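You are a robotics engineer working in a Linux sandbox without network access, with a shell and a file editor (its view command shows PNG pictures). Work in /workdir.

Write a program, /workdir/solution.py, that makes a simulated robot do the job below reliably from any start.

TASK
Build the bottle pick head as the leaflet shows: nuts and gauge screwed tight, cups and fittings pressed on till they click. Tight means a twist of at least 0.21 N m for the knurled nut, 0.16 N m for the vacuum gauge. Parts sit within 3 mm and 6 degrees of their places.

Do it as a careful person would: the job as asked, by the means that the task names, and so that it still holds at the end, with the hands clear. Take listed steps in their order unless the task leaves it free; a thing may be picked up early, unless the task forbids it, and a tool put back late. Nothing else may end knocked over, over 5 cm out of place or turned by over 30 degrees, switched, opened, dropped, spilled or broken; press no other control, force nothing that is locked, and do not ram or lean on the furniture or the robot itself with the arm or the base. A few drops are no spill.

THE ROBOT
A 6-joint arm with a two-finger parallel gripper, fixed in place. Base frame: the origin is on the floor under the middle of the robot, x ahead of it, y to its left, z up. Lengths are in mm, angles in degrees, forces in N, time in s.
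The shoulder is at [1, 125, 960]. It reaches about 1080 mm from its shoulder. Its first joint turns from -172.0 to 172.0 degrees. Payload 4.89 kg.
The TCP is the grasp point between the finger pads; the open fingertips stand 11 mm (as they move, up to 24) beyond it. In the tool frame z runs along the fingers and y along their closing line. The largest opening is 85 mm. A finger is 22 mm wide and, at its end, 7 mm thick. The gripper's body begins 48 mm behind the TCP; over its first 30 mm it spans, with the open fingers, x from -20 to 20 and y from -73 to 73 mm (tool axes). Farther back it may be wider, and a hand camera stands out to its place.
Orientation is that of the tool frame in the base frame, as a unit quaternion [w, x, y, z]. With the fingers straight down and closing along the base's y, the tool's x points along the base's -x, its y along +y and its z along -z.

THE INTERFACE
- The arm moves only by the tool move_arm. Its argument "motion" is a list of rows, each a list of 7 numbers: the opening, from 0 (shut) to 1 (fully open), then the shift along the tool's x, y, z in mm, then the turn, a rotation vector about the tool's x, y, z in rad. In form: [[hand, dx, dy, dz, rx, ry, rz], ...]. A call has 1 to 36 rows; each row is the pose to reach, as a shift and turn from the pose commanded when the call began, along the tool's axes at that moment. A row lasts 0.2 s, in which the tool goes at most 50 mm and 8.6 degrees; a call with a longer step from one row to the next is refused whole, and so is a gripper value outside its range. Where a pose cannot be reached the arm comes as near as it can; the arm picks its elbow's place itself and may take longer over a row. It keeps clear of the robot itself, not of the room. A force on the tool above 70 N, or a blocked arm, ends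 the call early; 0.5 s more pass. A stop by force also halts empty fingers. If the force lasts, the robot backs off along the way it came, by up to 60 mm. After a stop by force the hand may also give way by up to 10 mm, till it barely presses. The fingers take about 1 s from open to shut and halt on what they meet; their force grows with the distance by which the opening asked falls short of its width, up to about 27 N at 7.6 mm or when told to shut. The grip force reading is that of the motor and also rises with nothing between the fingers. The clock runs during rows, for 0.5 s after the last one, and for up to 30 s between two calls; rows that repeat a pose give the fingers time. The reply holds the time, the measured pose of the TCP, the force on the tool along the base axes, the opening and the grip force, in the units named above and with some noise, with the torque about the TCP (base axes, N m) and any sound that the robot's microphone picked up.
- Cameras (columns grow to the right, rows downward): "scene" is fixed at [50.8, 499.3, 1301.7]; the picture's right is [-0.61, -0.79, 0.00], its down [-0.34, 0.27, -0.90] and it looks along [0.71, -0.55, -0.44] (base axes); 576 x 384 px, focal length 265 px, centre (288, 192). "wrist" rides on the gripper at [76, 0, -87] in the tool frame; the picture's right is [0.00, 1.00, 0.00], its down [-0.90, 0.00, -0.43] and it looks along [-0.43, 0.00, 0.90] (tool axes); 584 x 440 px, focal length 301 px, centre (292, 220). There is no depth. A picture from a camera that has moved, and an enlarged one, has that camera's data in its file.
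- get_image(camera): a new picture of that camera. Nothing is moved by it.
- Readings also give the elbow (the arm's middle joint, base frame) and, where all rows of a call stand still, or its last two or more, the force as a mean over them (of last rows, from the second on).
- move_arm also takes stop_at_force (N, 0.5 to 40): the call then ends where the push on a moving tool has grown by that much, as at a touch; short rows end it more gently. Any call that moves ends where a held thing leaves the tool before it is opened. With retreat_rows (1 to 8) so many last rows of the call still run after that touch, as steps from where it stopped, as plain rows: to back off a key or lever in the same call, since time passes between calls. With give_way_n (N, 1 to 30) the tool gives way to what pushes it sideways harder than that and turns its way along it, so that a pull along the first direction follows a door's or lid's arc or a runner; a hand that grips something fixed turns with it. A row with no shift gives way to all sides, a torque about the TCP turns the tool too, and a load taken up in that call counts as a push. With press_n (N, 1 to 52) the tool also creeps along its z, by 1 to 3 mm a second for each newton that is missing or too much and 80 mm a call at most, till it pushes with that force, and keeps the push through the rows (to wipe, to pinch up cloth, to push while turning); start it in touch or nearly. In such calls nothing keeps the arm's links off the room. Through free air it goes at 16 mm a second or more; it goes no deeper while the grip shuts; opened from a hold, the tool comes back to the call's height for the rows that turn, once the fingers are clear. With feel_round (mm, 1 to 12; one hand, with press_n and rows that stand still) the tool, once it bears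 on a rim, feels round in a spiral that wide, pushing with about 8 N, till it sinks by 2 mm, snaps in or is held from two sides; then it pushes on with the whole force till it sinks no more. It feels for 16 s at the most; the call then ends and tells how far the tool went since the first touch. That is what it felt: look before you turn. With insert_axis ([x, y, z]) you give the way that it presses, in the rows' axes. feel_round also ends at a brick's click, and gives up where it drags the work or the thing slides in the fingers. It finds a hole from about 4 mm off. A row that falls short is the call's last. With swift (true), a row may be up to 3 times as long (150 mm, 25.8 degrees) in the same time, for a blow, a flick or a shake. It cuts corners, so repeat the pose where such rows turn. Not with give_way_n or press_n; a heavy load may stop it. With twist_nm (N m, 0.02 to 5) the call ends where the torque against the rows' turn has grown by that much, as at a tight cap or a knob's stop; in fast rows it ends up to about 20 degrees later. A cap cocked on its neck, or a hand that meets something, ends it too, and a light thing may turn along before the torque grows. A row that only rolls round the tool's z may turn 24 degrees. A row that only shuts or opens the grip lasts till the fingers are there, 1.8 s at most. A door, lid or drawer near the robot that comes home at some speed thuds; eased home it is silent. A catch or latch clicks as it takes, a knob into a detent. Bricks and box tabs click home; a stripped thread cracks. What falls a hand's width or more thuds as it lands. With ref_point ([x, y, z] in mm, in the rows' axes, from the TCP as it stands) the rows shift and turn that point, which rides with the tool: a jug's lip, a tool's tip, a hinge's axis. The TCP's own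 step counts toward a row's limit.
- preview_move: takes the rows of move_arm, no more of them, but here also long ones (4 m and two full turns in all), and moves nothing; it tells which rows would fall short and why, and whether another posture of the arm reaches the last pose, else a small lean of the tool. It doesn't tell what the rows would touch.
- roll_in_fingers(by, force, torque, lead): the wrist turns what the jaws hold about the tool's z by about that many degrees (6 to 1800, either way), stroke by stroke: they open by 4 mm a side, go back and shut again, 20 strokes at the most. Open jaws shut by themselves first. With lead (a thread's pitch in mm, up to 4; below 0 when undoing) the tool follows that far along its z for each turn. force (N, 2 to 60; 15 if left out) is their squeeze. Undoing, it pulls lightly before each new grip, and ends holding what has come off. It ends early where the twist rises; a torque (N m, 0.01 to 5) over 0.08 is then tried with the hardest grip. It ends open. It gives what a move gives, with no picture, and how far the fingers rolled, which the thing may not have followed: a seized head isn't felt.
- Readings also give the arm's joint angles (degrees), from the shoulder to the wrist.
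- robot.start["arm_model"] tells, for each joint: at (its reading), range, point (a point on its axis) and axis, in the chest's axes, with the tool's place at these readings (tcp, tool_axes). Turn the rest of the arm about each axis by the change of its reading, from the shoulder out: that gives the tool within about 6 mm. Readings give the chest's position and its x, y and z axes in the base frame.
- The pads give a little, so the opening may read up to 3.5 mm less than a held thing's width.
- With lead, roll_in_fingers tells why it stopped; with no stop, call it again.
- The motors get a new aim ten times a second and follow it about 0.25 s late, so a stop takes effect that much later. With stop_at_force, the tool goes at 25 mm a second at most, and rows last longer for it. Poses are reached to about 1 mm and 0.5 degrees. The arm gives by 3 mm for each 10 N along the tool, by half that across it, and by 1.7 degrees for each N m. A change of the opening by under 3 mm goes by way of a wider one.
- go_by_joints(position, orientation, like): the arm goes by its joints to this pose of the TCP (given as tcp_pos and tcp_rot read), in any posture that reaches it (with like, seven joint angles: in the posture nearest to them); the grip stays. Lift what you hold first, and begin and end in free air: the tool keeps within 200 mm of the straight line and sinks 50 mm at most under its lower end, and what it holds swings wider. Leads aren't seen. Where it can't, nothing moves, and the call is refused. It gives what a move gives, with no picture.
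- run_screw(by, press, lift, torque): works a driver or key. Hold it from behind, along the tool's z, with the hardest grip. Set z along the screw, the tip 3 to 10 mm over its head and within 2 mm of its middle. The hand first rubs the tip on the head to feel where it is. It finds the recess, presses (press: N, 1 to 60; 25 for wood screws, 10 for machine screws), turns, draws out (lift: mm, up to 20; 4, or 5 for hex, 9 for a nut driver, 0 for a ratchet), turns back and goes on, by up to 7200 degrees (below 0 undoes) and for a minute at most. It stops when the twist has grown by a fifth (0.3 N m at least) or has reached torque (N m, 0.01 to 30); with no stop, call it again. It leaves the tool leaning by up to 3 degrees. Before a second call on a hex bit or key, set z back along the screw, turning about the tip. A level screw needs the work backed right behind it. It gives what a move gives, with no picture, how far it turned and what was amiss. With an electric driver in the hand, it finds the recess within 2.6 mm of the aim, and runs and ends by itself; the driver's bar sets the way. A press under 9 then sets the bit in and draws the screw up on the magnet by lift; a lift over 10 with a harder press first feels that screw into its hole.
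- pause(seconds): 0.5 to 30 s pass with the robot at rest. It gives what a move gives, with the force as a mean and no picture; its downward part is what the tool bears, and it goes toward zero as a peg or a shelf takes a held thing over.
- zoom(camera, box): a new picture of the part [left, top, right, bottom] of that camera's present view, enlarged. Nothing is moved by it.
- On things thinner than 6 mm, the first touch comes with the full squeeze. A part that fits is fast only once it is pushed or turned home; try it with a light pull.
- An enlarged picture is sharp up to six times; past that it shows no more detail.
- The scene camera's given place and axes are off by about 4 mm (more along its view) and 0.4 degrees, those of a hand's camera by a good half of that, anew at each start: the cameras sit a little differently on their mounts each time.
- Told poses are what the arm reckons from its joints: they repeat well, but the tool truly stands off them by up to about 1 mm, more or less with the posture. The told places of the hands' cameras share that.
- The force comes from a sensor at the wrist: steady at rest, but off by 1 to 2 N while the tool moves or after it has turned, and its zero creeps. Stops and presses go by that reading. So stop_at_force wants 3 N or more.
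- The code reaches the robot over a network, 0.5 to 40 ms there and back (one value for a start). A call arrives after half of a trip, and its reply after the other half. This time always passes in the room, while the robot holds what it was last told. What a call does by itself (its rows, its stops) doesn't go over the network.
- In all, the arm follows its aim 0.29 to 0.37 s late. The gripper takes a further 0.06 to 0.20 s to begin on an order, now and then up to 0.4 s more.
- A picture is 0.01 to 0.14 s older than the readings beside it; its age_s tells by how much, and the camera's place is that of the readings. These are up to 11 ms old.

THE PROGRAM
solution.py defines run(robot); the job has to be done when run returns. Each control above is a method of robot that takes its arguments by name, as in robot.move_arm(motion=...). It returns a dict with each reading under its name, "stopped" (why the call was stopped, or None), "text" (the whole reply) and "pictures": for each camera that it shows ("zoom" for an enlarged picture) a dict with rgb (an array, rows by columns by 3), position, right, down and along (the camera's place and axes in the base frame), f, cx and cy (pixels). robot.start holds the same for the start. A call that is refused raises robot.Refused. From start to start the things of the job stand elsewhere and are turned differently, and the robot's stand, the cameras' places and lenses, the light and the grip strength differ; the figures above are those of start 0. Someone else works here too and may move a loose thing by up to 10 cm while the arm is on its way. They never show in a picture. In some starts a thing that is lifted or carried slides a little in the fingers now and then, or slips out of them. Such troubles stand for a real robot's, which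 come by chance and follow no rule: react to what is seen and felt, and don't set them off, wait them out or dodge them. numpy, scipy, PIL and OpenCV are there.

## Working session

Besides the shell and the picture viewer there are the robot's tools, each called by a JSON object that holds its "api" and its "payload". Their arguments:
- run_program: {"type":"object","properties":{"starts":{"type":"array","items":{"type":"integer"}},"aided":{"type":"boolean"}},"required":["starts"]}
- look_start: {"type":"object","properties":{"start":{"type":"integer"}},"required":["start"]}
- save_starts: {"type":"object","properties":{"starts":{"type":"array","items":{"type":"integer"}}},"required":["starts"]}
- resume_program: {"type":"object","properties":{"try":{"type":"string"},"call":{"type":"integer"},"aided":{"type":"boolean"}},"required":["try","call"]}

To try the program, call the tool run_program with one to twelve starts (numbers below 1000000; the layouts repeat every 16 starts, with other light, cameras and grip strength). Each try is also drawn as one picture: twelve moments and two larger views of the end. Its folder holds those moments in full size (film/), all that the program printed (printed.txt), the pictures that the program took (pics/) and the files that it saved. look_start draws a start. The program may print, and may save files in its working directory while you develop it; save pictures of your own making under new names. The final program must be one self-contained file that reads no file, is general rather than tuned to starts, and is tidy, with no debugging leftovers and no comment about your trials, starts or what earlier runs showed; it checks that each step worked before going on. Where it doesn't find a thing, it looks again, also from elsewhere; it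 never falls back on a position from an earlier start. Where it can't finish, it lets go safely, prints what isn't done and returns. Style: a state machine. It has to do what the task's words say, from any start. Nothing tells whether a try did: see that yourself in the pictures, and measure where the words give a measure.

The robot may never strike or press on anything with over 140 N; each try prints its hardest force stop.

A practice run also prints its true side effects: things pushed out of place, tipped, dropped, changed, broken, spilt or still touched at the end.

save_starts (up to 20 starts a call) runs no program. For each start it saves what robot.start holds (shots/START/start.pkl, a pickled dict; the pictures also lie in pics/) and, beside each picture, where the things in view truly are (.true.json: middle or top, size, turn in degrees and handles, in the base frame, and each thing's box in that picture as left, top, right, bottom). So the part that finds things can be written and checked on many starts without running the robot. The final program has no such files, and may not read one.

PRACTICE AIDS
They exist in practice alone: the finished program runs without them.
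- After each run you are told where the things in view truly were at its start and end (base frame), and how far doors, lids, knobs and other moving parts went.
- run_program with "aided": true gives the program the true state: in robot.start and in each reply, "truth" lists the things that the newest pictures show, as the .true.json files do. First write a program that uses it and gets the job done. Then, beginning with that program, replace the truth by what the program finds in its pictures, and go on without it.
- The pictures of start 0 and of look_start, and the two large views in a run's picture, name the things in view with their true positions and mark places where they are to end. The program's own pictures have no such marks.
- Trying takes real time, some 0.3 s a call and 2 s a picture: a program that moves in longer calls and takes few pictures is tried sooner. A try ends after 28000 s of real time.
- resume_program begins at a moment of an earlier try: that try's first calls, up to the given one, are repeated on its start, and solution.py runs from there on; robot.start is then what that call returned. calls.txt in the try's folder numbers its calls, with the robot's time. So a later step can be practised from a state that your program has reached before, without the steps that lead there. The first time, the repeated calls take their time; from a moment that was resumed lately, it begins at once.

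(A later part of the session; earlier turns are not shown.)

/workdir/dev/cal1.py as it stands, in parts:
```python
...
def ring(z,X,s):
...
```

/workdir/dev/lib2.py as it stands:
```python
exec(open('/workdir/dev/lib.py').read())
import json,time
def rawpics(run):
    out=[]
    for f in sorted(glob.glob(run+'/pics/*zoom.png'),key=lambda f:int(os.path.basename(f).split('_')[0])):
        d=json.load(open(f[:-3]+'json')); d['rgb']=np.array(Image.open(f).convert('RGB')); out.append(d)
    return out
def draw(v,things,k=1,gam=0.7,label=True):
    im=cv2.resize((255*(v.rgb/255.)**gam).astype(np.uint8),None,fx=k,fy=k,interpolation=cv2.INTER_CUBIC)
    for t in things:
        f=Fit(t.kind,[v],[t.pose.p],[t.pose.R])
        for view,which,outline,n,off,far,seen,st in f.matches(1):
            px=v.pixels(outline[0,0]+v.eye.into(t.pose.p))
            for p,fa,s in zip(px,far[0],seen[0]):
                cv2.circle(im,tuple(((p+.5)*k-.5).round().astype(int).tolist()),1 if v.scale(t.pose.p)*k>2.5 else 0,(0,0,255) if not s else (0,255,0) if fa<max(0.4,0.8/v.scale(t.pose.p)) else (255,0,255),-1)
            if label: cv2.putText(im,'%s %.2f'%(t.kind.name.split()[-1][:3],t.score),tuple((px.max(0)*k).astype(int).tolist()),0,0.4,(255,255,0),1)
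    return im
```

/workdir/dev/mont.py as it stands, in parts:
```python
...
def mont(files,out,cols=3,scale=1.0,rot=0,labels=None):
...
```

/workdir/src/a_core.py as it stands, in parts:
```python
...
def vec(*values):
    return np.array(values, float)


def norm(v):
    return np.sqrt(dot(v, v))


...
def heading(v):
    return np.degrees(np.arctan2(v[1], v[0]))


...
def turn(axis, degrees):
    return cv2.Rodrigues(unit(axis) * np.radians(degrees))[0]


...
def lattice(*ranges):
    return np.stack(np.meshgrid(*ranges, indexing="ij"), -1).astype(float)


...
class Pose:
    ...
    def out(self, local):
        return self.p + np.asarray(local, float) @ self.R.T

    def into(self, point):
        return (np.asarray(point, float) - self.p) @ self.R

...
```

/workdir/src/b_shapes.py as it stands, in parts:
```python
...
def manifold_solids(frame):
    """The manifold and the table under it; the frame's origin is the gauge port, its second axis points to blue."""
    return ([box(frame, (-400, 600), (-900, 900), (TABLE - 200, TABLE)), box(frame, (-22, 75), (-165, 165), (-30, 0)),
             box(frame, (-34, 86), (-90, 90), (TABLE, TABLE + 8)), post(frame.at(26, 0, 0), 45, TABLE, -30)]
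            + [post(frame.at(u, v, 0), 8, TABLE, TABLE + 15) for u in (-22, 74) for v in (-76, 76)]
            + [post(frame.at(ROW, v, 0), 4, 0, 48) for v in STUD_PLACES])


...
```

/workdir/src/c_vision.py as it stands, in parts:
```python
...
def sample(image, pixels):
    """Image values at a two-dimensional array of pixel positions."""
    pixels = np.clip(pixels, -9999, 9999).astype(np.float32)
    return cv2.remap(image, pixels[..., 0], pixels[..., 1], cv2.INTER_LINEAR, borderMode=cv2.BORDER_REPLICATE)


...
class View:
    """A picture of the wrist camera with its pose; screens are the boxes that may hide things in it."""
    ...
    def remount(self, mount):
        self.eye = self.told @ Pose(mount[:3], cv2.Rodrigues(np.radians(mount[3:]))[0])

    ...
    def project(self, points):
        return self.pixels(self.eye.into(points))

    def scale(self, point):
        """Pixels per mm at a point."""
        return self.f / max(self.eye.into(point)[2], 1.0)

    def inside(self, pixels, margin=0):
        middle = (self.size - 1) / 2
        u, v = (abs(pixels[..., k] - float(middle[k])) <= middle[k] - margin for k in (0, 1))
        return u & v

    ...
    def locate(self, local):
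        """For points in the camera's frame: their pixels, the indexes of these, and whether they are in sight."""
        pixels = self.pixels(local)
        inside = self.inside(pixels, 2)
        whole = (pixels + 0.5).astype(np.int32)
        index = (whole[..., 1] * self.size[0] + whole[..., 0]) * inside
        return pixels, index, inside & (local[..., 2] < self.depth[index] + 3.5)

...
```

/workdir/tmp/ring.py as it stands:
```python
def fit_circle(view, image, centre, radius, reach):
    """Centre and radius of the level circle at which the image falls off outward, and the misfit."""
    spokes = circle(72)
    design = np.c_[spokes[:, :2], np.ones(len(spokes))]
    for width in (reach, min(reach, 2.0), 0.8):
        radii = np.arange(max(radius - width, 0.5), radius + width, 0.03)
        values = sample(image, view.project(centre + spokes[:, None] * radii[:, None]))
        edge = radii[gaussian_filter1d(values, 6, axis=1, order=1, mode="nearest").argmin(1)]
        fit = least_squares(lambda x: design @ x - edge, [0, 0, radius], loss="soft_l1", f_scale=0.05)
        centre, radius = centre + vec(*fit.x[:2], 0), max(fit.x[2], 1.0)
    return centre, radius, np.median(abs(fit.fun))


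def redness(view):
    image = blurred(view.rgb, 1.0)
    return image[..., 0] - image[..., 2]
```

View /workdir/tmp/m.png

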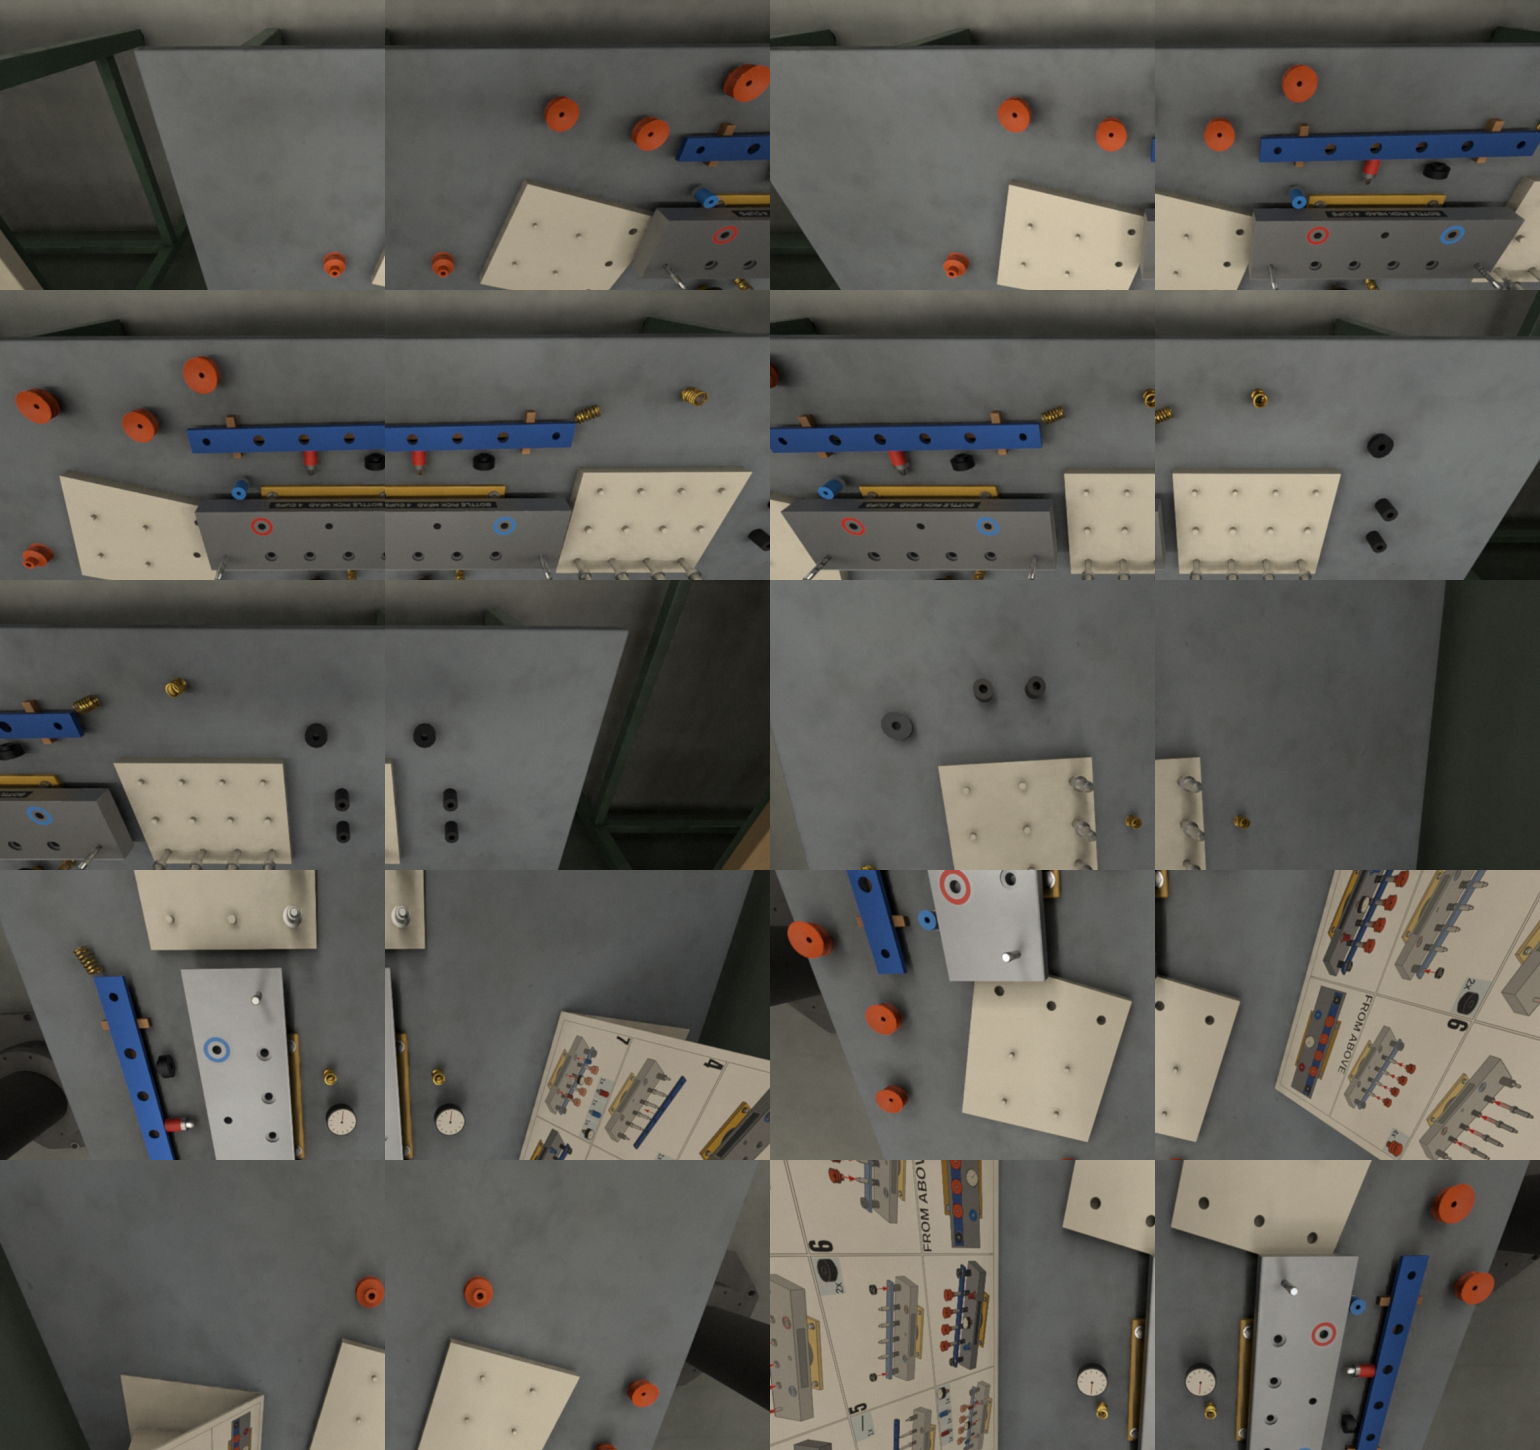

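{"api": "run_program", "payload": {"starts": [48,51,52,53,54,55,56,58,60,61,63,59], "aided": true}}

```text
start 48: the program ran to its end; ended at 199 s after 147 calls; force stops 0; side effects: none; picture: runs/020_start48/film.png
truly, at the start (base frame, mm): coil spring middle [603.0, 575.0, 752.0], turned -80.0 degrees; cup stem middle [803.0, 556.0, 790.0], turned -5.0 degrees; coil spring middle [788.0, 339.0, 752.0], turned 152.0 degrees; cup stem middle [798.0, 504.0, 790.0], turned -5.0 degrees; coil spring middle [884.0, 531.0, 752.0], turned 141.0 degrees; cup stem middle [793.0, 453.0, 790.0], turned -5.0 degrees; coil spring middle [675.0, 57.0, 752.0], turned 145.0 degrees; cup stem middle [788.0, 401.0, 790.0], turned -5.0 degrees; spacer sleeve middle [886.0, 465.0, 754.0], turned -27.0 degrees; spacer sleeve middle [715.0, 462.0, 772.0], turned 118.0 degrees; keeper bar middle [583.0, 189.0, 756.0], turned -95.0 degrees; suction cup middle [681.0, -302.0, 755.0], turned 72.0 degrees; suction cup middle [746.0, -283.0, 754.0], turned -23.0 degrees; suction cup middle [600.0, -193.0, 755.0], turned -8.0 degrees; suction cup middle [840.0, -249.0, 755.0], turned 38.0 degrees; knurled nut middle [557.0, 208.0, 750.0], turned 120.0 degrees
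truly, at the end (base frame, mm): coil spring middle [603.0, 575.0, 752.0], turned -80.0 degrees; cup stem middle [803.0, 556.0, 790.0], turned -5.0 degrees; cup stem middle [798.0, 504.0, 790.0], turned -5.0 degrees; coil spring middle [884.0, 531.0, 752.0], turned 141.0 degrees; cup stem middle [793.0, 453.0, 790.0], turned -5.0 degrees; cup stem middle [788.0, 401.0, 790.0], turned -5.0 degrees; spacer sleeve middle [886.0, 465.0, 754.0], turned -27.0 degrees; spacer sleeve middle [715.0, 462.0, 772.0], turned 118.0 degrees; keeper bar middle [583.0, 189.0, 756.0], turned -95.0 degrees; suction cup middle [681.0, -302.0, 755.0], turned 72.0 degrees; suction cup middle [746.0, -283.0, 754.0], turned -23.0 degrees; suction cup middle [600.0, -193.0, 755.0], turned -8.0 degrees; suction cup middle [840.0, -249.0, 755.0], turned 38.0 degrees; knurled nut middle [557.0, 208.0, 750.0], turned 120.0 degrees; blue air fitting middle [656.0, 129.0, 758.0], turned 95.0 degrees; knurled nut middle [648.0, 188.0, 747.0], turned -35.0 degrees
rings [0.34 0.41] 171.0 [np.float64(0.063), np.float64(0.017)]
cal [  0.04  -2.82  -0.84   0.01  -0.03  -0.01 720.51 235.78 791.98 720.5   65.8  792.  ] 0.064 bias [0.84 0.99 0.15] [0.23 0.28 0.15]
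16 parts

start 51: the program ran to its end; ended at 216 s after 159 calls; force stops 0; side effects: none; picture: runs/020_start51/film.png
truly, at the start (base frame, mm): coil spring middle [479.0, -143.0, 752.0], turned 71.0 degrees; cup stem middle [590.0, 88.0, 790.0], turned 0.0 degrees; cup stem middle [590.0, 36.0, 790.0], turned 0.0 degrees; coil spring middle [539.0, -114.0, 752.0], turned -120.0 degrees; cup stem middle [590.0, -16.0, 790.0], turned 0.0 degrees; coil spring middle [636.0, 89.0, 752.0], turned 13.0 degrees; cup stem middle [590.0, -68.0, 790.0], turned 0.0 degrees; spacer sleeve middle [612.0, 150.0, 754.0], turned -142.0 degrees; spacer sleeve middle [391.0, -92.0, 754.0], turned -89.0 degrees; keeper bar middle [405.0, -300.0, 756.0], turned -90.0 degrees; suction cup middle [447.0, -431.0, 755.0], turned -157.0 degrees; suction cup middle [343.0, -499.0, 755.0], turned 117.0 degrees; suction cup middle [620.0, -749.0, 755.0], turned 120.0 degrees; suction cup middle [498.0, -517.0, 773.0], turned -102.0 degrees; knurled nut middle [460.0, 101.0, 765.0], turned -161.0 degrees; blue air fitting middle [644.0, -496.0, 758.0], turned 79.0 degrees
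truly, at the end (base frame, mm): cup stem middle [590.0, 88.0, 790.0], turned 0.0 degrees; cup stem middle [590.0, 36.0, 790.0], turned 0.0 degrees; coil spring middle [539.0, -114.0, 752.0], turned -120.0 degrees; cup stem middle [590.0, -16.0, 790.0], turned 0.0 degrees; coil spring middle [636.0, 89.0, 752.0], turned 13.0 degrees; cup stem middle [590.0, -68.0, 790.0], turned 0.0 degrees; spacer sleeve middle [612.0, 150.0, 754.0], turned -142.0 degrees; spacer sleeve middle [391.0, -92.0, 754.0], turned -89.0 degrees; keeper bar middle [405.0, -300.0, 756.0], turned -90.0 degrees; suction cup middle [447.0, -431.0, 755.0], turned -157.0 degrees; suction cup middle [620.0, -749.0, 755.0], turned 120.0 degrees; suction cup middle [498.0, -517.0, 773.0], turned -102.0 degrees; knurled nut middle [460.0, 101.0, 765.0], turned -161.0 degrees; blue air fitting middle [644.0, -496.0, 758.0], turned 79.0 degrees; knurled nut middle [633.0, -315.0, 747.0], turned -173.0 degrees; red air fitting middle [650.0, -596.0, 758.0], turned -97.0 degrees
rings [0.01 0.01] 11.7 [np.float64(0.006), np.float64(0.005)]
rings [0. 0.] 122.6 [np.float64(0.002), np.float64(0.003)]
rings [0.29 0.34] 171.0 [np.float64(0.065), np.float64(0.09)]
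cal [   0.7    -0.03    0.87   -0.03    0.28    0.14  520.65 -215.26  792.67  520.87 -385.44  792.44] 0.045 bias [ 0.88 -0.93  0.29] [0.27 0.16 0.22]
17 parts

start 52: the program ran to its end; ended at 208 s after 153 calls; force stops 0; side effects: none; picture: runs/020_start52/film.png
truly, at the start (base frame, mm): coil spring middle [707.0, 504.0, 752.0], turned 61.0 degrees; cup stem middle [715.0, 438.0, 790.0], turned 10.0 degrees; coil spring middle [806.0, 413.0, 752.0], turned 162.0 degrees; cup stem middle [724.0, 387.0, 790.0], turned 10.0 degrees; cup stem middle [733.0, 335.0, 790.0], turned 10.0 degrees; coil spring middle [588.0, 134.0, 748.0], turned -87.0 degrees; cup stem middle [742.0, 284.0, 790.0], turned 10.0 degrees; spacer sleeve middle [830.0, 313.0, 754.0], turned -136.0 degrees; spacer sleeve middle [554.0, 504.0, 754.0], turned -145.0 degrees; keeper bar middle [555.0, 50.0, 756.0], turned -90.0 degrees; suction cup middle [575.0, -136.0, 756.0], turned 37.0 degrees; suction cup middle [610.0, 38.0, 755.0], turned 121.0 degrees; suction cup middle [696.0, -331.0, 773.0], turned 156.0 degrees; suction cup middle [818.0, -184.0, 755.0], turned -151.0 degrees; knurled nut middle [533.0, 442.0, 747.0], turned -142.0 degrees; blue air fitting middle [563.0, -283.0, 758.0], turned -43.0 degrees
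truly, at the end (base frame, mm): coil spring middle [707.0, 504.0, 752.0], turned 61.0 degrees; cup stem middle [715.0, 438.0, 790.0], turned 10.0 degrees; cup stem middle [724.0, 387.0, 790.0], turned 10.0 degrees; cup stem middle [733.0, 335.0, 790.0], turned 10.0 degrees; cup stem middle [742.0, 284.0, 790.0], turned 10.0 degrees; spacer sleeve middle [830.0, 313.0, 754.0], turned -136.0 degrees; spacer sleeve middle [554.0, 504.0, 754.0], turned -145.0 degrees; keeper bar middle [555.0, 50.0, 756.0], turned -90.0 degrees; suction cup middle [575.0, -136.0, 756.0], turned 37.0 degrees; suction cup middle [610.0, 38.0, 755.0], turned 121.0 degrees; suction cup middle [696.0, -331.0, 773.0], turned 156.0 degrees; suction cup middle [818.0, -184.0, 755.0], turned -151.0 degrees; knurled nut middle [533.0, 442.0, 747.0], turned -142.0 degrees; blue air fitting middle [563.0, -283.0, 758.0], turned -43.0 degrees; knurled nut middle [809.0, 11.0, 747.0], turned 118.0 degrees; red air fitting middle [680.0, -406.0, 758.0], turned -121.0 degrees
rings [0.35 0.44] 171.0 [np.float64(0.087), np.float64(0.051)]
cal [ -0.52  -1.63  -0.37  -0.05   0.03   0.02 670.93 135.01 792.22 670.94 -35.12 791.89] 0.091 bias [ 1.24 -0.22  0.12] [0.23 0.32 0.22]
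17 parts

start 53: the program ran to its end; ended at 203 s after 147 calls; force stops 0; side effects: none; picture: runs/020_start53/film.png
truly, at the start (base frame, mm): coil spring middle [783.0, 453.0, 752.0], turned -122.0 degrees; cup stem middle [723.0, 527.0, 790.0], turned -3.0 degrees; coil spring middle [659.0, 511.0, 770.0], turned 24.0 degrees; cup stem middle [720.0, 475.0, 790.0], turned -3.0 degrees; coil spring middle [534.0, 555.0, 752.0], turned 0.0 degrees; cup stem middle [717.0, 423.0, 790.0], turned -3.0 degrees; coil spring middle [462.0, 512.0, 752.0], turned 76.0 degrees; cup stem middle [715.0, 371.0, 790.0], turned -3.0 degrees; spacer sleeve middle [458.0, 367.0, 754.0], turned -15.0 degrees; spacer sleeve middle [649.0, 638.0, 754.0], turned 92.0 degrees; keeper bar middle [505.0, 200.0, 756.0], turned -90.0 degrees; suction cup middle [567.0, 149.0, 755.0], turned 168.0 degrees; suction cup middle [543.0, -83.0, 773.0], turned -150.0 degrees; suction cup middle [710.0, -113.0, 773.0], turned -55.0 degrees; suction cup middle [522.0, 15.0, 755.0], turned -117.0 degrees; knurled nut middle [786.0, 499.0, 747.0], turned 58.0 degrees
truly, at the end (base frame, mm): coil spring middle [783.0, 453.0, 752.0], turned -122.0 degrees; cup stem middle [723.0, 527.0, 790.0], turned -3.0 degrees; coil spring middle [659.0, 511.0, 770.0], turned 24.0 degrees; cup stem middle [720.0, 475.0, 790.0], turned -3.0 degrees; cup stem middle [717.0, 423.0, 790.0], turned -3.0 degrees; cup stem middle [715.0, 371.0, 790.0], turned -3.0 degrees; spacer sleeve middle [458.0, 367.0, 754.0], turned -15.0 degrees; spacer sleeve middle [649.0, 638.0, 754.0], turned 92.0 degrees; keeper bar middle [505.0, 200.0, 756.0], turned -90.0 degrees; suction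 cup middle [567.0, 149.0, 755.0], turned 168.0 degrees; suction cup middle [543.0, -83.0, 773.0], turned -150.0 degrees; suction cup middle [710.0, -113.0, 773.0], turned -55.0 degrees; suction cup middle [522.0, 15.0, 755.0], turned -117.0 degrees; knurled nut middle [786.0, 499.0, 747.0], turned 58.0 degrees; blue air fitting middle [547.0, -286.0, 758.0], turned -72.0 degrees; knurled nut middle [549.0, 290.0, 747.0], turned 100.0 degrees
rings [0.34 0.39] 171.0 [np.float64(0.083), np.float64(0.079)]
cal [  0.4    0.28   0.72  -0.11  -0.1   -0.06 621.37 284.77 792.37 621.45 114.76 792.28] 0.076 bias [1.32 0.04 0.25] [0.23 0.18 0.18]
16 parts

start 54: the program ran to its end; ended at 203 s after 147 calls; force stops 0; side effects: none; picture: runs/020_start54/film.png
truly, at the start (base frame, mm): coil spring middle [658.0, 589.0, 752.0], turned -171.0 degrees; cup stem middle [740.0, 538.0, 790.0], turned 0.0 degrees; coil spring middle [515.0, 481.0, 752.0], turned -49.0 degrees; cup stem middle [740.0, 486.0, 790.0], turned 0.0 degrees; coil spring middle [514.0, 392.0, 752.0], turned 112.0 degrees; cup stem middle [740.0, 434.0, 790.0], turned 0.0 degrees; coil spring middle [781.0, 408.0, 752.0], turned -6.0 degrees; cup stem middle [740.0, 382.0, 790.0], turned 0.0 degrees; spacer sleeve middle [634.0, 501.0, 772.0], turned 13.0 degrees; spacer sleeve middle [569.0, 602.0, 754.0], turned 105.0 degrees; keeper bar middle [555.0, 150.0, 756.0], turned -90.0 degrees; suction cup middle [531.0, -106.0, 755.0], turned 73.0 degrees; suction cup middle [551.0, -173.0, 755.0], turned 155.0 degrees; suction cup middle [731.0, -29.0, 756.0], turned -3.0 degrees; suction cup middle [776.0, 105.0, 755.0], turned 134.0 degrees; knurled nut middle [491.0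, 208.0, 747.0], turned 121.0 degrees
truly, at the end (base frame, mm): keeper bar middle [555.0, 150.0, 756.0], turned -90.0 degrees; suction cup middle [531.0, -106.0, 755.0], turned 73.0 degrees; suction cup middle [551.0, -173.0, 755.0], turned 155.0 degrees; suction cup middle [731.0, -29.0, 756.0], turned -3.0 degrees; knurled nut middle [491.0, 208.0, 747.0], turned 121.0 degrees; vacuum gauge middle [849.0, -63.0, 759.0], turned 5.0 degrees; cup board middle [680.0, -160.0, 753.0], turned -90.0 degrees; keeper rest middle [555.0, 150.0, 746.0], turned -90.0 degrees
rings [0.32 0.43] 169.5 [np.float64(0.08), np.float64(0.011)]
cal [  2.61   1.29  -1.86   0.05  -0.19  -0.13 669.28 235.31 792.54 669.31  65.33 792.42] 0.04 bias [-0.59  0.21  0.16] [0.2  0.22 0.15]
16 parts

start 55: the program ran to its end; ended at 215 s after 156 calls; force stops 0; side effects: none; picture: runs/020_start55/film.png
truly, at the start (base frame, mm): coil spring middle [274.0, 528.0, 752.0], turned 61.0 degrees; cup stem middle [280.0, 834.0, 790.0], turned 40.0 degrees; coil spring middle [313.0, 891.0, 752.0], turned 46.0 degrees; cup stem middle [313.0, 794.0, 790.0], turned 40.0 degrees; cup stem middle [346.0, 754.0, 790.0], turned 40.0 degrees; coil spring middle [219.0, 555.0, 752.0], turned -42.0 degrees; cup stem middle [380.0, 714.0, 790.0], turned 40.0 degrees; spacer sleeve middle [456.0, 709.0, 754.0], turned -74.0 degrees; spacer sleeve middle [412.0, 680.0, 754.0], turned -33.0 degrees; keeper bar middle [428.0, 428.0, 756.0], turned -45.0 degrees; suction cup middle [797.0, 438.0, 755.0], turned 164.0 degrees; suction cup middle [661.0, 275.0, 773.0], turned 130.0 degrees; suction cup middle [585.0, 323.0, 755.0], turned -153.0 degrees; suction cup middle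 [646.0, 168.0, 755.0], turned 53.0 degrees; knurled nut middle [317.0, 668.0, 765.0], turned -98.0 degrees; blue air fitting middle [716.0, 462.0, 758.0], turned -148.0 degrees
truly, at the end (base frame, mm): cup stem middle [280.0, 834.0, 790.0], turned 40.0 degrees; cup stem middle [313.0, 794.0, 790.0], turned 40.0 degrees; cup stem middle [346.0, 754.0, 790.0], turned 40.0 degrees; cup stem middle [380.0, 714.0, 790.0], turned 40.0 degrees; spacer sleeve middle [456.0, 709.0, 754.0], turned -74.0 degrees; spacer sleeve middle [412.0, 680.0, 754.0], turned -33.0 degrees; keeper bar middle [428.0, 428.0, 756.0], turned -45.0 degrees; suction cup middle [797.0, 438.0, 755.0], turned 164.0 degrees; suction cup middle [661.0, 275.0, 773.0], turned 130.0 degrees; suction cup middle [585.0, 323.0, 755.0], turned -153.0 degrees; suction cup middle [646.0, 168.0, 755.0], turned 53.0 degrees; knurled nut middle [317.0, 668.0, 765.0], turned -98.0 degrees; blue air fitting middle [716.0, 462.0, 758.0], turned -148.0 degrees; knurled nut middle [432.0, 781.0, 747.0], turned -30.0 degrees; red air fitting middle [513.0, 275.0, 758.0], turned -178.0 degrees; vacuum gauge middle [490.0, 456.0, 759.0], turned -133.0 degrees
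rings [0.01 0.4 ] 135.5 [np.float64(0.008), np.float64(0.015)]
rings [0.32 0.38] 169.7 [np.float64(0.011), np.float64(0.02)]
cal [ -1.28  -0.87  -1.45   0.05   0.01   0.02 450.06 569.9  792.58 570.31 449.7  792.54] 0.059 bias [1.04 0.82 0.25] [0.26 0.25 0.14]
17 parts

start 56: the program ran to its end; ended at 195 s after 147 calls; force stops 0; side effects: none; picture: runs/020_start56/film.png
truly, at the start (base frame, mm): coil spring middle [765.0, 534.0, 752.0], turned -169.0 degrees; cup stem middle [799.0, 445.0, 790.0], turned 0.0 degrees; coil spring middle [724.0, 530.0, 752.0], turned 22.0 degrees; cup stem middle [800.0, 393.0, 790.0], turned 0.0 degrees; coil spring middle [587.0, 153.0, 748.0], turned -92.0 degrees; cup stem middle [800.0, 341.0, 790.0], turned 0.0 degrees; coil spring middle [627.0, 430.0, 752.0], turned 32.0 degrees; cup stem middle [800.0, 289.0, 790.0], turned 0.0 degrees; spacer sleeve middle [662.0, 104.0, 749.0], turned -85.0 degrees; spacer sleeve middle [584.0, 478.0, 754.0], turned 166.0 degrees; keeper bar middle [611.0, 20.0, 756.0], turned -92.0 degrees; suction cup middle [539.0, -7.0, 755.0], turned 89.0 degrees; suction cup middle [844.0, -368.0, 755.0], turned 2.0 degrees; suction cup middle [752.0, -410.0, 755.0], turned -65.0 degrees; suction cup middle [673.0, -96.0, 755.0], turned 83.0 degrees; knurled nut middle [877.0, 358.0, 747.0], turned -105.0 degrees
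truly, at the end (base frame, mm): coil spring middle [765.0, 534.0, 752.0], turned -169.0 degrees; cup stem middle [799.0, 445.0, 790.0], turned 0.0 degrees; coil spring middle [724.0, 530.0, 752.0], turned 22.0 degrees; cup stem middle [800.0, 393.0, 790.0], turned 0.0 degrees; coil spring middle [587.0, 153.0, 748.0], turned -92.0 degrees; cup stem middle [800.0, 341.0, 790.0], turned 0.0 degrees; coil spring middle [627.0, 430.0, 752.0], turned 32.0 degrees; cup stem middle [800.0, 289.0, 790.0], turned 0.0 degrees; spacer sleeve middle [662.0, 104.0, 749.0], turned -85.0 degrees; spacer sleeve middle [584.0, 478.0, 754.0], turned 166.0 degrees; keeper bar middle [611.0, 20.0, 756.0], turned -92.0 degrees; suction cup middle [539.0, -7.0, 755.0], turned 89.0 degrees; suction cup middle [844.0, -368.0, 755.0], turned 2.0 degrees; suction cup middle [752.0, -410.0, 755.0], turned -65.0 degrees; suction cup middle [673.0, -96.0, 755.0], turned 83.0 degrees; knurled nut middle [877.0, 358.0, 747.0], turned -105.0 degrees
rings [0.33 0.4 ] 168.0 [np.float64(0.08), np.float64(0.013)]
cal [ -0.61   2.    -5.55   0.33  -0.03   0.   720.25 135.81 791.15 720.3  -34.06 791.13] 0.076 bias [0.85 0.84 0.09] [0.23 0.16 0.13]
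16 parts

start 58: the program ran to its end; ended at 207 s after 155 calls; force stops 0; side effects: none; picture: runs/020_start58/film.png
truly, at the start (base frame, mm): coil spring middle [700.0, -345.0, 752.0], turned 151.0 degrees; cup stem middle [762.0, -213.0, 790.0], turned -45.0 degrees; coil spring middle [545.0, -271.0, 752.0], turned 45.0 degrees; cup stem middle [726.0, -250.0, 790.0], turned -45.0 degrees; coil spring middle [686.0, -424.0, 752.0], turned -67.0 degrees; cup stem middle [689.0, -287.0, 790.0], turned -45.0 degrees; coil spring middle [524.0, -197.0, 752.0], turned -97.0 degrees; cup stem middle [652.0, -324.0, 790.0], turned -45.0 degrees; spacer sleeve middle [600.0, -266.0, 772.0], turned -132.0 degrees; spacer sleeve middle [794.0, -278.0, 754.0], turned 165.0 degrees; keeper bar middle [351.0, -370.0, 756.0], turned -133.0 degrees; suction cup middle [369.0, -684.0, 755.0], turned 58.0 degrees; suction cup middle [289.0, -546.0, 755.0], turned -62.0 degrees; suction cup middle [174.0, -520.0, 755.0], turned -34.0 degrees; suction cup middle [405.0, -636.0, 755.0], turned 103.0 degrees; knurled nut middle [594.0, -478.0, 747.0], turned -60.0 degrees
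truly, at the end (base frame, mm): cup stem middle [762.0, -213.0, 790.0], turned -45.0 degrees; cup stem middle [726.0, -250.0, 790.0], turned -45.0 degrees; cup stem middle [689.0, -287.0, 790.0], turned -45.0 degrees; cup stem middle [652.0, -324.0, 790.0], turned -45.0 degrees; spacer sleeve middle [600.0, -266.0, 772.0], turned -132.0 degrees; keeper bar middle [351.0, -370.0, 756.0], turned -133.0 degrees; suction cup middle [369.0, -684.0, 755.0], turned 58.0 degrees; suction cup middle [289.0, -546.0, 755.0], turned -62.0 degrees; suction cup middle [174.0, -520.0, 755.0], turned -34.0 degrees; suction cup middle [405.0, -636.0, 755.0], turned 103.0 degrees; knurled nut middle [594.0, -478.0, 747.0], turned -60.0 degrees; knurled nut middle [622.0, -202.0, 765.0], turned -56.0 degrees; red air fitting middle [260.0, -380.0, 758.0], turned 168.0 degrees; vacuum gauge middle [133.0, -546.0, 759.0], turned -133.0 degrees; cup board middle [227.0, -665.0, 753.0], turned -135.0 degrees; keeper rest middle [351.0, -370.0, 746.0], turned -133.0 degrees
rings [0. 0.] 52.7 [np.float64(0.002), np.float64(0.002)]
rings [0. 0.] 133.7 [np.float64(0.002), np.float64(0.002)]
rings [0.3  0.38] 169.7 [np.float64(0.026), np.float64(0.002)]
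cal [   1.42   -2.52    3.34   -0.05   -0.09   -0.08  498.84 -376.43  792.54  378.66 -496.75  792.41] 0.088 bias [0.1  1.22 0.27] [0.2  0.19 0.19]
short [  15.2 -640.3 1068.4] [  10.01 -644.37 1072.99] dy; short by 8.0 mm and 0.0 degrees)
joints allow a turn about the tool's z of: [230.0, -110.0]
chest position: [0.3, 0.1, 960.0]
chest axes: [[1.0, -0.0001, 0.0], [0.0001, 1.0, 0.0], [0.0, 0.0, 1.0]]
short [  15.6 -640.3 1068.5] [  10.01 -644.37 1072.99] ot's body; short by 8.0 mm and 1.0 degrees)
joints allow a turn about the tool's z of: [230.0, -110.0]
chest position: [0.3, 0.1, 960.0]
chest axes: [[1.0, 0.0, 0.0], [0.0, 1.0, 0.0], [0.0, 0.0, 1.0]]
short [  15.6 -640.3 1068.4] [  10.01 -644.37 1072.99] ot's body; short by 8.0 mm and 1.0 degrees)
joints allow a turn about the tool's z of: [230.0, -110.0]
chest position: [0.3, 0.1, 960.0]
chest axes: [[1.0, 0.0, 0.0], [0.0, 1.0, 0.0], [0.0, 0.0, 1.0]]
16 parts

start 60: the program ran to its end; ended at 205 s after 153 calls; force stops 0; side effects: none; picture: runs/020_start60/film.png
truly, at the start (base frame, mm): coil spring middle [773.0, 311.0, 752.0], turned -139.0 degrees; cup stem middle [734.0, 580.0, 790.0], turned 1.0 degrees; cup stem middle [736.0, 528.0, 790.0], turned 1.0 degrees; coil spring middle [579.0, 303.0, 772.0], turned -145.0 degrees; cup stem middle [737.0, 476.0, 790.0], turned 1.0 degrees; coil spring middle [579.0, 203.0, 772.0], turned 41.0 degrees; cup stem middle [738.0, 424.0, 790.0], turned 1.0 degrees; spacer sleeve middle [799.0, 428.0, 754.0], turned -94.0 degrees; spacer sleeve middle [600.0, 583.0, 772.0], turned -87.0 degrees; keeper bar middle [578.0, 209.0, 756.0], turned -84.0 degrees; suction cup middle [512.0, 15.0, 755.0], turned 62.0 degrees; suction cup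 middle [722.0, -34.0, 773.0], turned -92.0 degrees; suction cup middle [879.0, -84.0, 755.0], turned -80.0 degrees; suction cup middle [657.0, -133.0, 773.0], turned 119.0 degrees; knurled nut middle [531.0, 404.0, 747.0], turned -69.0 degrees; blue air fitting middle [666.0, -297.0, 758.0], turned -24.0 degrees
truly, at the end (base frame, mm): keeper bar middle [578.0, 209.0, 756.0], turned -84.0 degrees; suction cup middle [512.0, 15.0, 755.0], turned 62.0 degrees; suction cup middle [657.0, -133.0, 773.0], turned 119.0 degrees; blue air fitting middle [666.0, -297.0, 758.0], turned -24.0 degrees; knurled nut middle [508.0, 100.0, 747.0], turned -76.0 degrees; vacuum gauge middle [542.0, -63.0, 759.0], turned -69.0 degrees; cup board middle [717.0, -124.0, 753.0], turned -97.0 degrees
rings [0.32 0.38] 168.0 [np.float64(0.067), np.float64(0.057)]
cal [  1.48   0.07  -3.69   0.12  -0.09  -0.05 669.49 234.1  792.29 669.7   64.17 792.39] 0.057 bias [-0.27 -0.8   0.02] [0.21 0.22 0.11]
17 parts

start 61: the program ran to its end; ended at 197 s after 147 calls; force stops 0; side effects: none; picture: runs/020_start61/film.png
truly, at the start (base frame, mm): coil spring middle [643.0, 181.0, 752.0], turned 18.0 degrees; cup stem middle [830.0, 487.0, 790.0], turned -1.0 degrees; coil spring middle [657.0, 550.0, 752.0], turned -40.0 degrees; cup stem middle [829.0, 435.0, 790.0], turned -1.0 degrees; coil spring middle [732.0, 387.0, 770.0], turned 179.0 degrees; cup stem middle [828.0, 383.0, 790.0], turned -1.0 degrees; coil spring middle [571.0, 339.0, 752.0], turned -57.0 degrees; cup stem middle [827.0, 331.0, 790.0], turned -1.0 degrees; spacer sleeve middle [620.0, 424.0, 754.0], turned -98.0 degrees; spacer sleeve middle [887.0, 226.0, 754.0], turned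 -66.0 degrees; keeper bar middle [596.0, 123.0, 756.0], turned -91.0 degrees; suction cup middle [631.0, -90.0, 755.0], turned 27.0 degrees; suction cup middle [851.0, 38.0, 755.0], turned -116.0 degrees; suction cup middle [627.0, 29.0, 756.0], turned 97.0 degrees; suction cup middle [779.0, -354.0, 755.0], turned -103.0 degrees; knurled nut middle [847.0, 284.0, 747.0], turned -115.0 degrees
truly, at the end (base frame, mm): cup stem middle [830.0, 487.0, 790.0], turned -1.0 degrees; coil spring middle [657.0, 550.0, 752.0], turned -40.0 degrees; cup stem middle [829.0, 435.0, 790.0], turned -1.0 degrees; coil spring middle [732.0, 387.0, 770.0], turned 179.0 degrees; cup stem middle [828.0, 383.0, 790.0], turned -1.0 degrees; cup stem middle [827.0, 331.0, 790.0], turned -1.0 degrees; spacer sleeve middle [620.0, 424.0, 754.0], turned -98.0 degrees; spacer sleeve middle [887.0, 226.0, 754.0], turned -66.0 degrees; keeper bar middle [596.0, 123.0, 756.0], turned -91.0 degrees; suction cup middle [631.0, -90.0, 755.0], turned 27.0 degrees; suction cup middle [851.0, 38.0, 755.0], turned -116.0 degrees; suction cup middle [627.0, 29.0, 756.0], turned 97.0 degrees; suction cup middle [779.0, -354.0, 755.0], turned -103.0 degrees; knurled nut middle [847.0, 284.0, 747.0], turned -115.0 degrees; blue air fitting middle [869.0, -249.0, 758.0], turned 174.0 degrees; knurled nut middle [789.0, 580.0, 747.0], turned -55.0 degrees
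rings [0.36 0.44] 169.5 [np.float64(0.085), np.float64(0.022)]
cal [ -0.61  -0.58  -1.4   -0.03  -0.05  -0.04 719.47 184.2  792.22 719.55  14.1  791.88] 0.062 bias [-0.2  -1.28  0.15] [0.26 0.15 0.15]
16 parts

start 63: the program ran to its end; ended at 202 s after 147 calls; force stops 0; side effects: none; picture: runs/020_start63/film.png
truly, at the start (base frame, mm): coil spring middle [656.0, 631.0, 752.0], turned 97.0 degrees; cup stem middle [658.0, 553.0, 790.0], turned 7.0 degrees; coil spring middle [467.0, 237.0, 748.0], turned -89.0 degrees; cup stem middle [665.0, 501.0, 790.0], turned 7.0 degrees; coil spring middle [746.0, 532.0, 752.0], turned 140.0 degrees; cup stem middle [672.0, 450.0, 790.0], turned 7.0 degrees; coil spring middle [781.0, 404.0, 752.0], turned -105.0 degrees; cup stem middle [678.0, 398.0, 790.0], turned 7.0 degrees; spacer sleeve middle [774.0, 472.0, 754.0], turned 26.0 degrees; spacer sleeve middle [715.0, 299.0, 754.0], turned 168.0 degrees; keeper bar middle [505.0, 150.0, 756.0], turned -90.0 degrees; suction cup middle [463.0, 26.0, 755.0], turned 158.0 degrees; suction cup middle [634.0, -71.0, 773.0], turned -81.0 degrees; suction cup middle [748.0, -60.0, 755.0], turned -55.0 degrees; suction cup middle [784.0, -185.0, 755.0], turned -68.0 degrees; knurled nut middle [524.0, 319.0, 752.0], turned -43.0 degrees
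truly, at the end (base frame, mm): coil spring middle [656.0, 631.0, 752.0], turned 97.0 degrees; cup stem middle [658.0, 553.0, 790.0], turned 7.0 degrees; coil spring middle [467.0, 237.0, 748.0], turned -89.0 degrees; cup stem middle [665.0, 501.0, 790.0], turned 7.0 degrees; coil spring middle [746.0, 532.0, 752.0], turned 140.0 degrees; cup stem middle [672.0, 450.0, 790.0], turned 7.0 degrees; coil spring middle [781.0, 404.0, 752.0], turned -105.0 degrees; cup stem middle [678.0, 398.0, 790.0], turned 7.0 degrees; spacer sleeve middle [774.0, 472.0, 754.0], turned 26.0 degrees; spacer sleeve middle [715.0, 299.0, 754.0], turned 168.0 degrees; keeper bar middle [505.0, 150.0, 756.0], turned -90.0 degrees; suction cup middle [463.0, 26.0, 755.0], turned 158.0 degrees; suction cup middle [634.0, -71.0, 773.0], turned -81.0 degrees; suction cup middle [748.0, -60.0, 755.0], turned -55.0 degrees; suction cup middle [784.0, -185.0, 755.0], turned -68.0 degrees; knurled nut middle [524.0, 319.0, 752.0], turned -43.0 degrees
rings [0.32 0.37] 169.5 [np.float64(0.104), np.float64(0.051)]
cal [  1.16   2.05  -1.97   0.09   0.04   0.01 619.63 233.74 791.9  619.66  63.64 791.88] 0.045 bias [-0.16 -1.35  0.08] [0.14 0.17 0.16]
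16 parts

start 59: the program ran to its end; ended at 213 s after 153 calls; force stops 0; side effects: none; picture: runs/020_start59/film.png
truly, at the start (base frame, mm): coil spring middle [517.0, -55.0, 752.0], turned -19.0 degrees; cup stem middle [700.0, 109.0, 790.0], turned 0.0 degrees; coil spring middle [600.0, 186.0, 752.0], turned -145.0 degrees; cup stem middle [700.0, 57.0, 790.0], turned 0.0 degrees; coil spring middle [773.0, -58.0, 752.0], turned -88.0 degrees; cup stem middle [700.0, 5.0, 790.0], turned 0.0 degrees; coil spring middle [504.0, -319.0, 752.0], turned 167.0 degrees; cup stem middle [700.0, -47.0, 790.0], turned 0.0 degrees; spacer sleeve middle [583.0, -153.0, 754.0], turned 103.0 degrees; spacer sleeve middle [516.0, -93.0, 754.0], turned -128.0 degrees; keeper bar middle [530.0, -411.0, 756.0], turned -88.0 degrees; suction cup middle [578.0, -448.0, 756.0], turned -85.0 degrees; suction cup middle [550.0, -760.0, 755.0], turned 68.0 degrees; suction cup middle [457.0, -497.0, 755.0], turned -13.0 degrees; suction cup middle [608.0, -704.0, 773.0], turned -93.0 degrees; knurled nut middle [459.0, -330.0, 747.0], turned 102.0 degrees
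truly, at the end (base frame, mm): cup stem middle [700.0, 109.0, 790.0], turned 0.0 degrees; coil spring middle [600.0, 186.0, 752.0], turned -145.0 degrees; cup stem middle [700.0, 57.0, 790.0], turned 0.0 degrees; coil spring middle [773.0, -58.0, 752.0], turned -88.0 degrees; cup stem middle [700.0, 5.0, 790.0], turned 0.0 degrees; cup stem middle [700.0, -47.0, 790.0], turned 0.0 degrees; spacer sleeve middle [583.0, -153.0, 754.0], turned 103.0 degrees; spacer sleeve middle [516.0, -93.0, 754.0], turned -128.0 degrees; keeper bar middle [530.0, -411.0, 756.0], turned -88.0 degrees; suction cup middle [578.0, -448.0, 756.0], turned -85.0 degrees; suction cup middle [550.0, -760.0, 755.0], turned 68.0 degrees; suction cup middle [457.0, -497.0, 755.0], turned -13.0 degrees; suction cup middle [608.0, -704.0, 773.0], turned -93.0 degrees; blue air fitting middle [560.0, -638.0, 758.0], turned 14.0 degrees; knurled nut middle [765.0, 77.0, 747.0], turned 108.0 degrees; red air fitting middle [740.0, -371.0, 758.0], turned 13.0 degrees
rings [0. 0.] 141.9 [np.float64(0.002), np.float64(0.002)]
rings [0. 0.] 137.1 [np.float64(0.001), np.float64(0.002)]
rings [0.34 0.36] 172.5 [np.float64(0.083), np.float64(0.037)]
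cal [  -0.8    -2.31    1.57   -0.01    0.02    0.01  620.72 -213.93  792.13  620.64 -383.83  792.24] 0.059 bias [1.13 0.82 0.25] [0.19 0.3  0.14]
16 parts
```

```bash
cd /workdir && ls runs | tail -14
```

```text
019_start49
019_start50
020_start48
020_start51
020_start52
020_start53
020_start54
020_start55
020_start56
020_start58
020_start59
020_start60
020_start61
020_start63
```

```bash
cd /workdir && cat > dev/data.py <<'E'
exec(open('/workdir/dev/lib2.py').read()); exec(open('/workdir/tmp/ring.py').read())
RUNS={int(r.split('start')[1])%16:r for r in glob.glob('/workdir/runs/019_*')+glob.glob('/workdir/runs/020_*')}
def load(lay):
    run=RUNS[lay]
    L=pickle.load(open(run+'/log.pkl','rb')); P=rawpics(run); x0=L['cal']; obs=[]
    if os.path.exists(run+'/x.npy'): x=np.load(run+'/x.npy')
    else:
        for d,(tag,w) in zip(P,L['pics']):
            if tag not in('survey','find','cal'): continue
            v=View(d,x0[:6],None,85,[])
            for j in (0,1):
                C=x0[6+3*j:9+3*j]
                if v.inside(v.project(C),25):
                    c,r,e=fit_circle(v,redness(v)*(2*j-1),C,13.9,6)
                    if abs(r-13.9)<0.5 and e<0.25: obs.append((j,v,v.project(c),v.scale(C)))
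        def res(x):
            o=[]
            for j,v,uv,s in obs:
                v.remount(x[:6]); o.append((v.project(x[6+3*j:9+3*j])-uv)/s*(1 if s>3 else 0.4))
            return np.r_[np.ravel(o),x[:3]*0.03,x[3:6]*0.4,(x[8]-x[11])*0.3]
        x=least_squares(res,x0).x; np.save(run+'/x.npy',x); print(lay,len(obs),'x0',x0[[0,1,2,3,4,5,8,11]],'x',x[[0,1,2,3,4,5,8,11]],res(x)[:-7].std().round(3))
    b,r=x[6:9],x[9:12]; M=Pose((b+r)/2,turn(Z,heading(b-r)-90))
    grey=np.median(np.array([d['rgb'][::8,::8] for d,(tag,w) in zip(P,L['pics']) if tag=='survey']).reshape(-1,3),0)
    V=[View(d,x[:6],grey,w,manifold_solids(M)[:3]) for d,(tag,w) in zip(P,L['pics'])]
    for v,(tag,w) in zip(V,L['pics']): v.tag=tag
    T=[]
    for t in sum(L['truth'][::-1],[]):
        if not any(t['name']==u['name'] and norm(vec(*t['centre'])-u['centre'])<6 for u in T): T.append(t)
    return T,V,M
def ortho(views,M,us,vs,h,fn):
    pts=M.out(lattice(us,vs,[h])[:,:,0]); acc=0; n=1e-6
    for v in views:
        px,idx,seen=v.locate(v.eye.into(pts)); im=np.atleast_3d(sample(fn(v),px)).astype(float)
        acc=acc+im*seen[...,None]; n=n+seen[...,None]
    return acc/n,n[...,0]
E
cat > tmp/t5.py <<'E'
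exec(open('dev/data.py').read())
ims=[]
for lay in sorted(RUNS):
    T,V,M=load(lay); S=[v for v in V if v.tag=='survey']
    im,n=ortho(S,M,np.arange(-260,480,3.),np.arange(-720,720,3.),TABLE+18,lambda v:v.rgb)
    ims.append(im[::-1,::-1].astype(np.uint8))
    print(lay,V[0].grey,[(t['name'],M.into(t['centre']).round().tolist(),round((t['yaw']-heading(M.R[:,0])+180)%180-90),t['size']) for t in T if t['name'].split()[-1] in('board','leaflet','rest','bar','stand')])
ims.append(np.repeat((n[::-1,::-1,None]*40).clip(0,255).astype(np.uint8),3,2))
mont(ims,'tmp/m.png',3,labels=[str(l) for l in sorted(RUNS)]+['n'])
E
python tmp/t5.py
```

```text
0 20 x0 [  0.04  -2.82  -0.84   0.01  -0.03  -0.01 791.98 792.  ] x [  0.68  -3.21  -0.91  -0.1   -0.21   0.15 791.85 791.85] 0.073
0 [ 96. 105. 115.] [('keeper bar', [-138.0, 38.0, -36.0], -5, [320.0, 28.0, 8.0])]
1 20 x0 [ -0.88  -1.99  -1.55   0.08  -0.03   0.   792.56 792.63] x [ -0.58  -2.19  -1.11   0.03  -0.11   0.27 792.48 792.47] 0.067
1 [100. 103. 106.] [('keeper bar', [-82.0, -53.0, -36.0], -1, [320.0, 28.0, 8.0])]
2 22 x0 [  1.56   0.66  -2.71   0.15   0.    -0.   792.84 792.88] x [  1.4    0.45  -2.57   0.08   0.05   0.15 792.84 792.83] 0.067
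2 [92. 92. 89.] [('keeper bar', [-102.0, -3.0, -37.0], 1, [320.0, 28.0, 8.0])]
3 20 x0 [  0.7   -0.03   0.87  -0.03   0.28   0.14 792.67 792.44] x [  0.91   0.7    3.64   0.2    0.19   0.23 792.7  792.5 ] 0.068
3 [111. 124. 132.] [('keeper bar', [-116.0, 1.0, -37.0], 0, [320.0, 28.0, 8.0])]
4 20 x0 [ -0.52  -1.63  -0.37  -0.05   0.03   0.02 792.22 791.89] x [ -0.41  -0.77   2.18   0.19  -0.     0.09 792.39 792.16] 0.077
4 [86. 89. 95.] [('keeper bar', [-116.0, 0.0, -36.0], 0, [320.0, 28.0, 8.0])]
5 20 x0 [  0.4    0.28   0.72  -0.11  -0.1   -0.06 792.37 792.28] x [ -0.13   0.71   0.04  -0.01   0.05  -0.22 792.59 792.62] 0.1
5 [100. 104. 106.] [('keeper bar', [-116.0, 0.0, -37.0], 0, [320.0, 28.0, 8.0])]
6 19 x0 [  2.61   1.29  -1.86   0.05  -0.19  -0.13 792.54 792.42] x [  2.67   1.27  -1.58   0.05  -0.2   -0.16 792.54 792.46] 0.042
6 [110. 118. 118.] [('keeper bar', [-114.0, -0.0, -36.0], 0, [320.0, 28.0, 8.0])]
7 22 x0 [ -1.28  -0.87  -1.45   0.05   0.01   0.02 792.58 792.54] x [ -1.52  -0.27   0.15   0.21   0.09  -0.07 792.68 792.78] 0.077
7 [100. 103. 105.] [('keeper bar', [-116.0, 0.0, -37.0], 0, [320.0, 28.0, 8.0])]
8 22 x0 [ -0.61   2.    -5.55   0.33  -0.03   0.   791.15 791.13] x [ -0.46   1.94  -3.08   0.34  -0.06  -0.1  790.99 790.92] 0.088
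8 [92. 93. 94.] [('keeper bar', [-109.0, -31.0, -35.0], -2, [320.0, 28.0, 8.0])]
10 19 x0 [  1.42  -2.52   3.34  -0.05  -0.09  -0.08 792.54 792.41] x [  1.47  -3.23   0.64  -0.25  -0.1   -0.04 792.48 792.39] 0.086
10 [144. 151. 154.] [('keeper bar', [-109.0, -15.0, -36.0], 2, [320.0, 28.0, 8.0])]
11 21 x0 [ -0.8   -2.31   1.57  -0.01   0.02   0.01 792.13 792.24] x [ -0.65  -1.26   4.31   0.33  -0.03   0.13 792.22 792.23] 0.059
11 [111. 116. 124.] [('keeper bar', [-91.0, -112.0, -36.0], 2, [320.0, 28.0, 8.0])]
12 20 x0 [  1.48   0.07  -3.69   0.12  -0.09  -0.05 792.29 792.39] x [  2.51  -0.9   -3.91  -0.14  -0.4    0.43 792.07 792.08] 0.104
12 [90. 96. 99.] [('keeper bar', [-92.0, 60.0, -36.0], 6, [320.0, 28.0, 8.0])]
13 20 x0 [ -0.61  -0.58  -1.4   -0.03  -0.05  -0.04 792.22 791.88] x [ -0.97  -0.49  -1.2    0.     0.05  -0.06 792.28 792.06] 0.083
13 [84. 90. 95.] [('keeper bar', [-123.0, 24.0, -36.0], -1, [320.0, 28.0, 8.0])]
15 19 x0 [  1.16   2.05  -1.97   0.09   0.04   0.01 791.9  791.88] x [  1.61   2.05  -2.21   0.09  -0.12   0.34 791.87 791.97] 0.076
15 [121. 117. 113.] [('keeper bar', [-115.0, 1.0, -36.0], 0, [320.0, 28.0, 8.0])]
```

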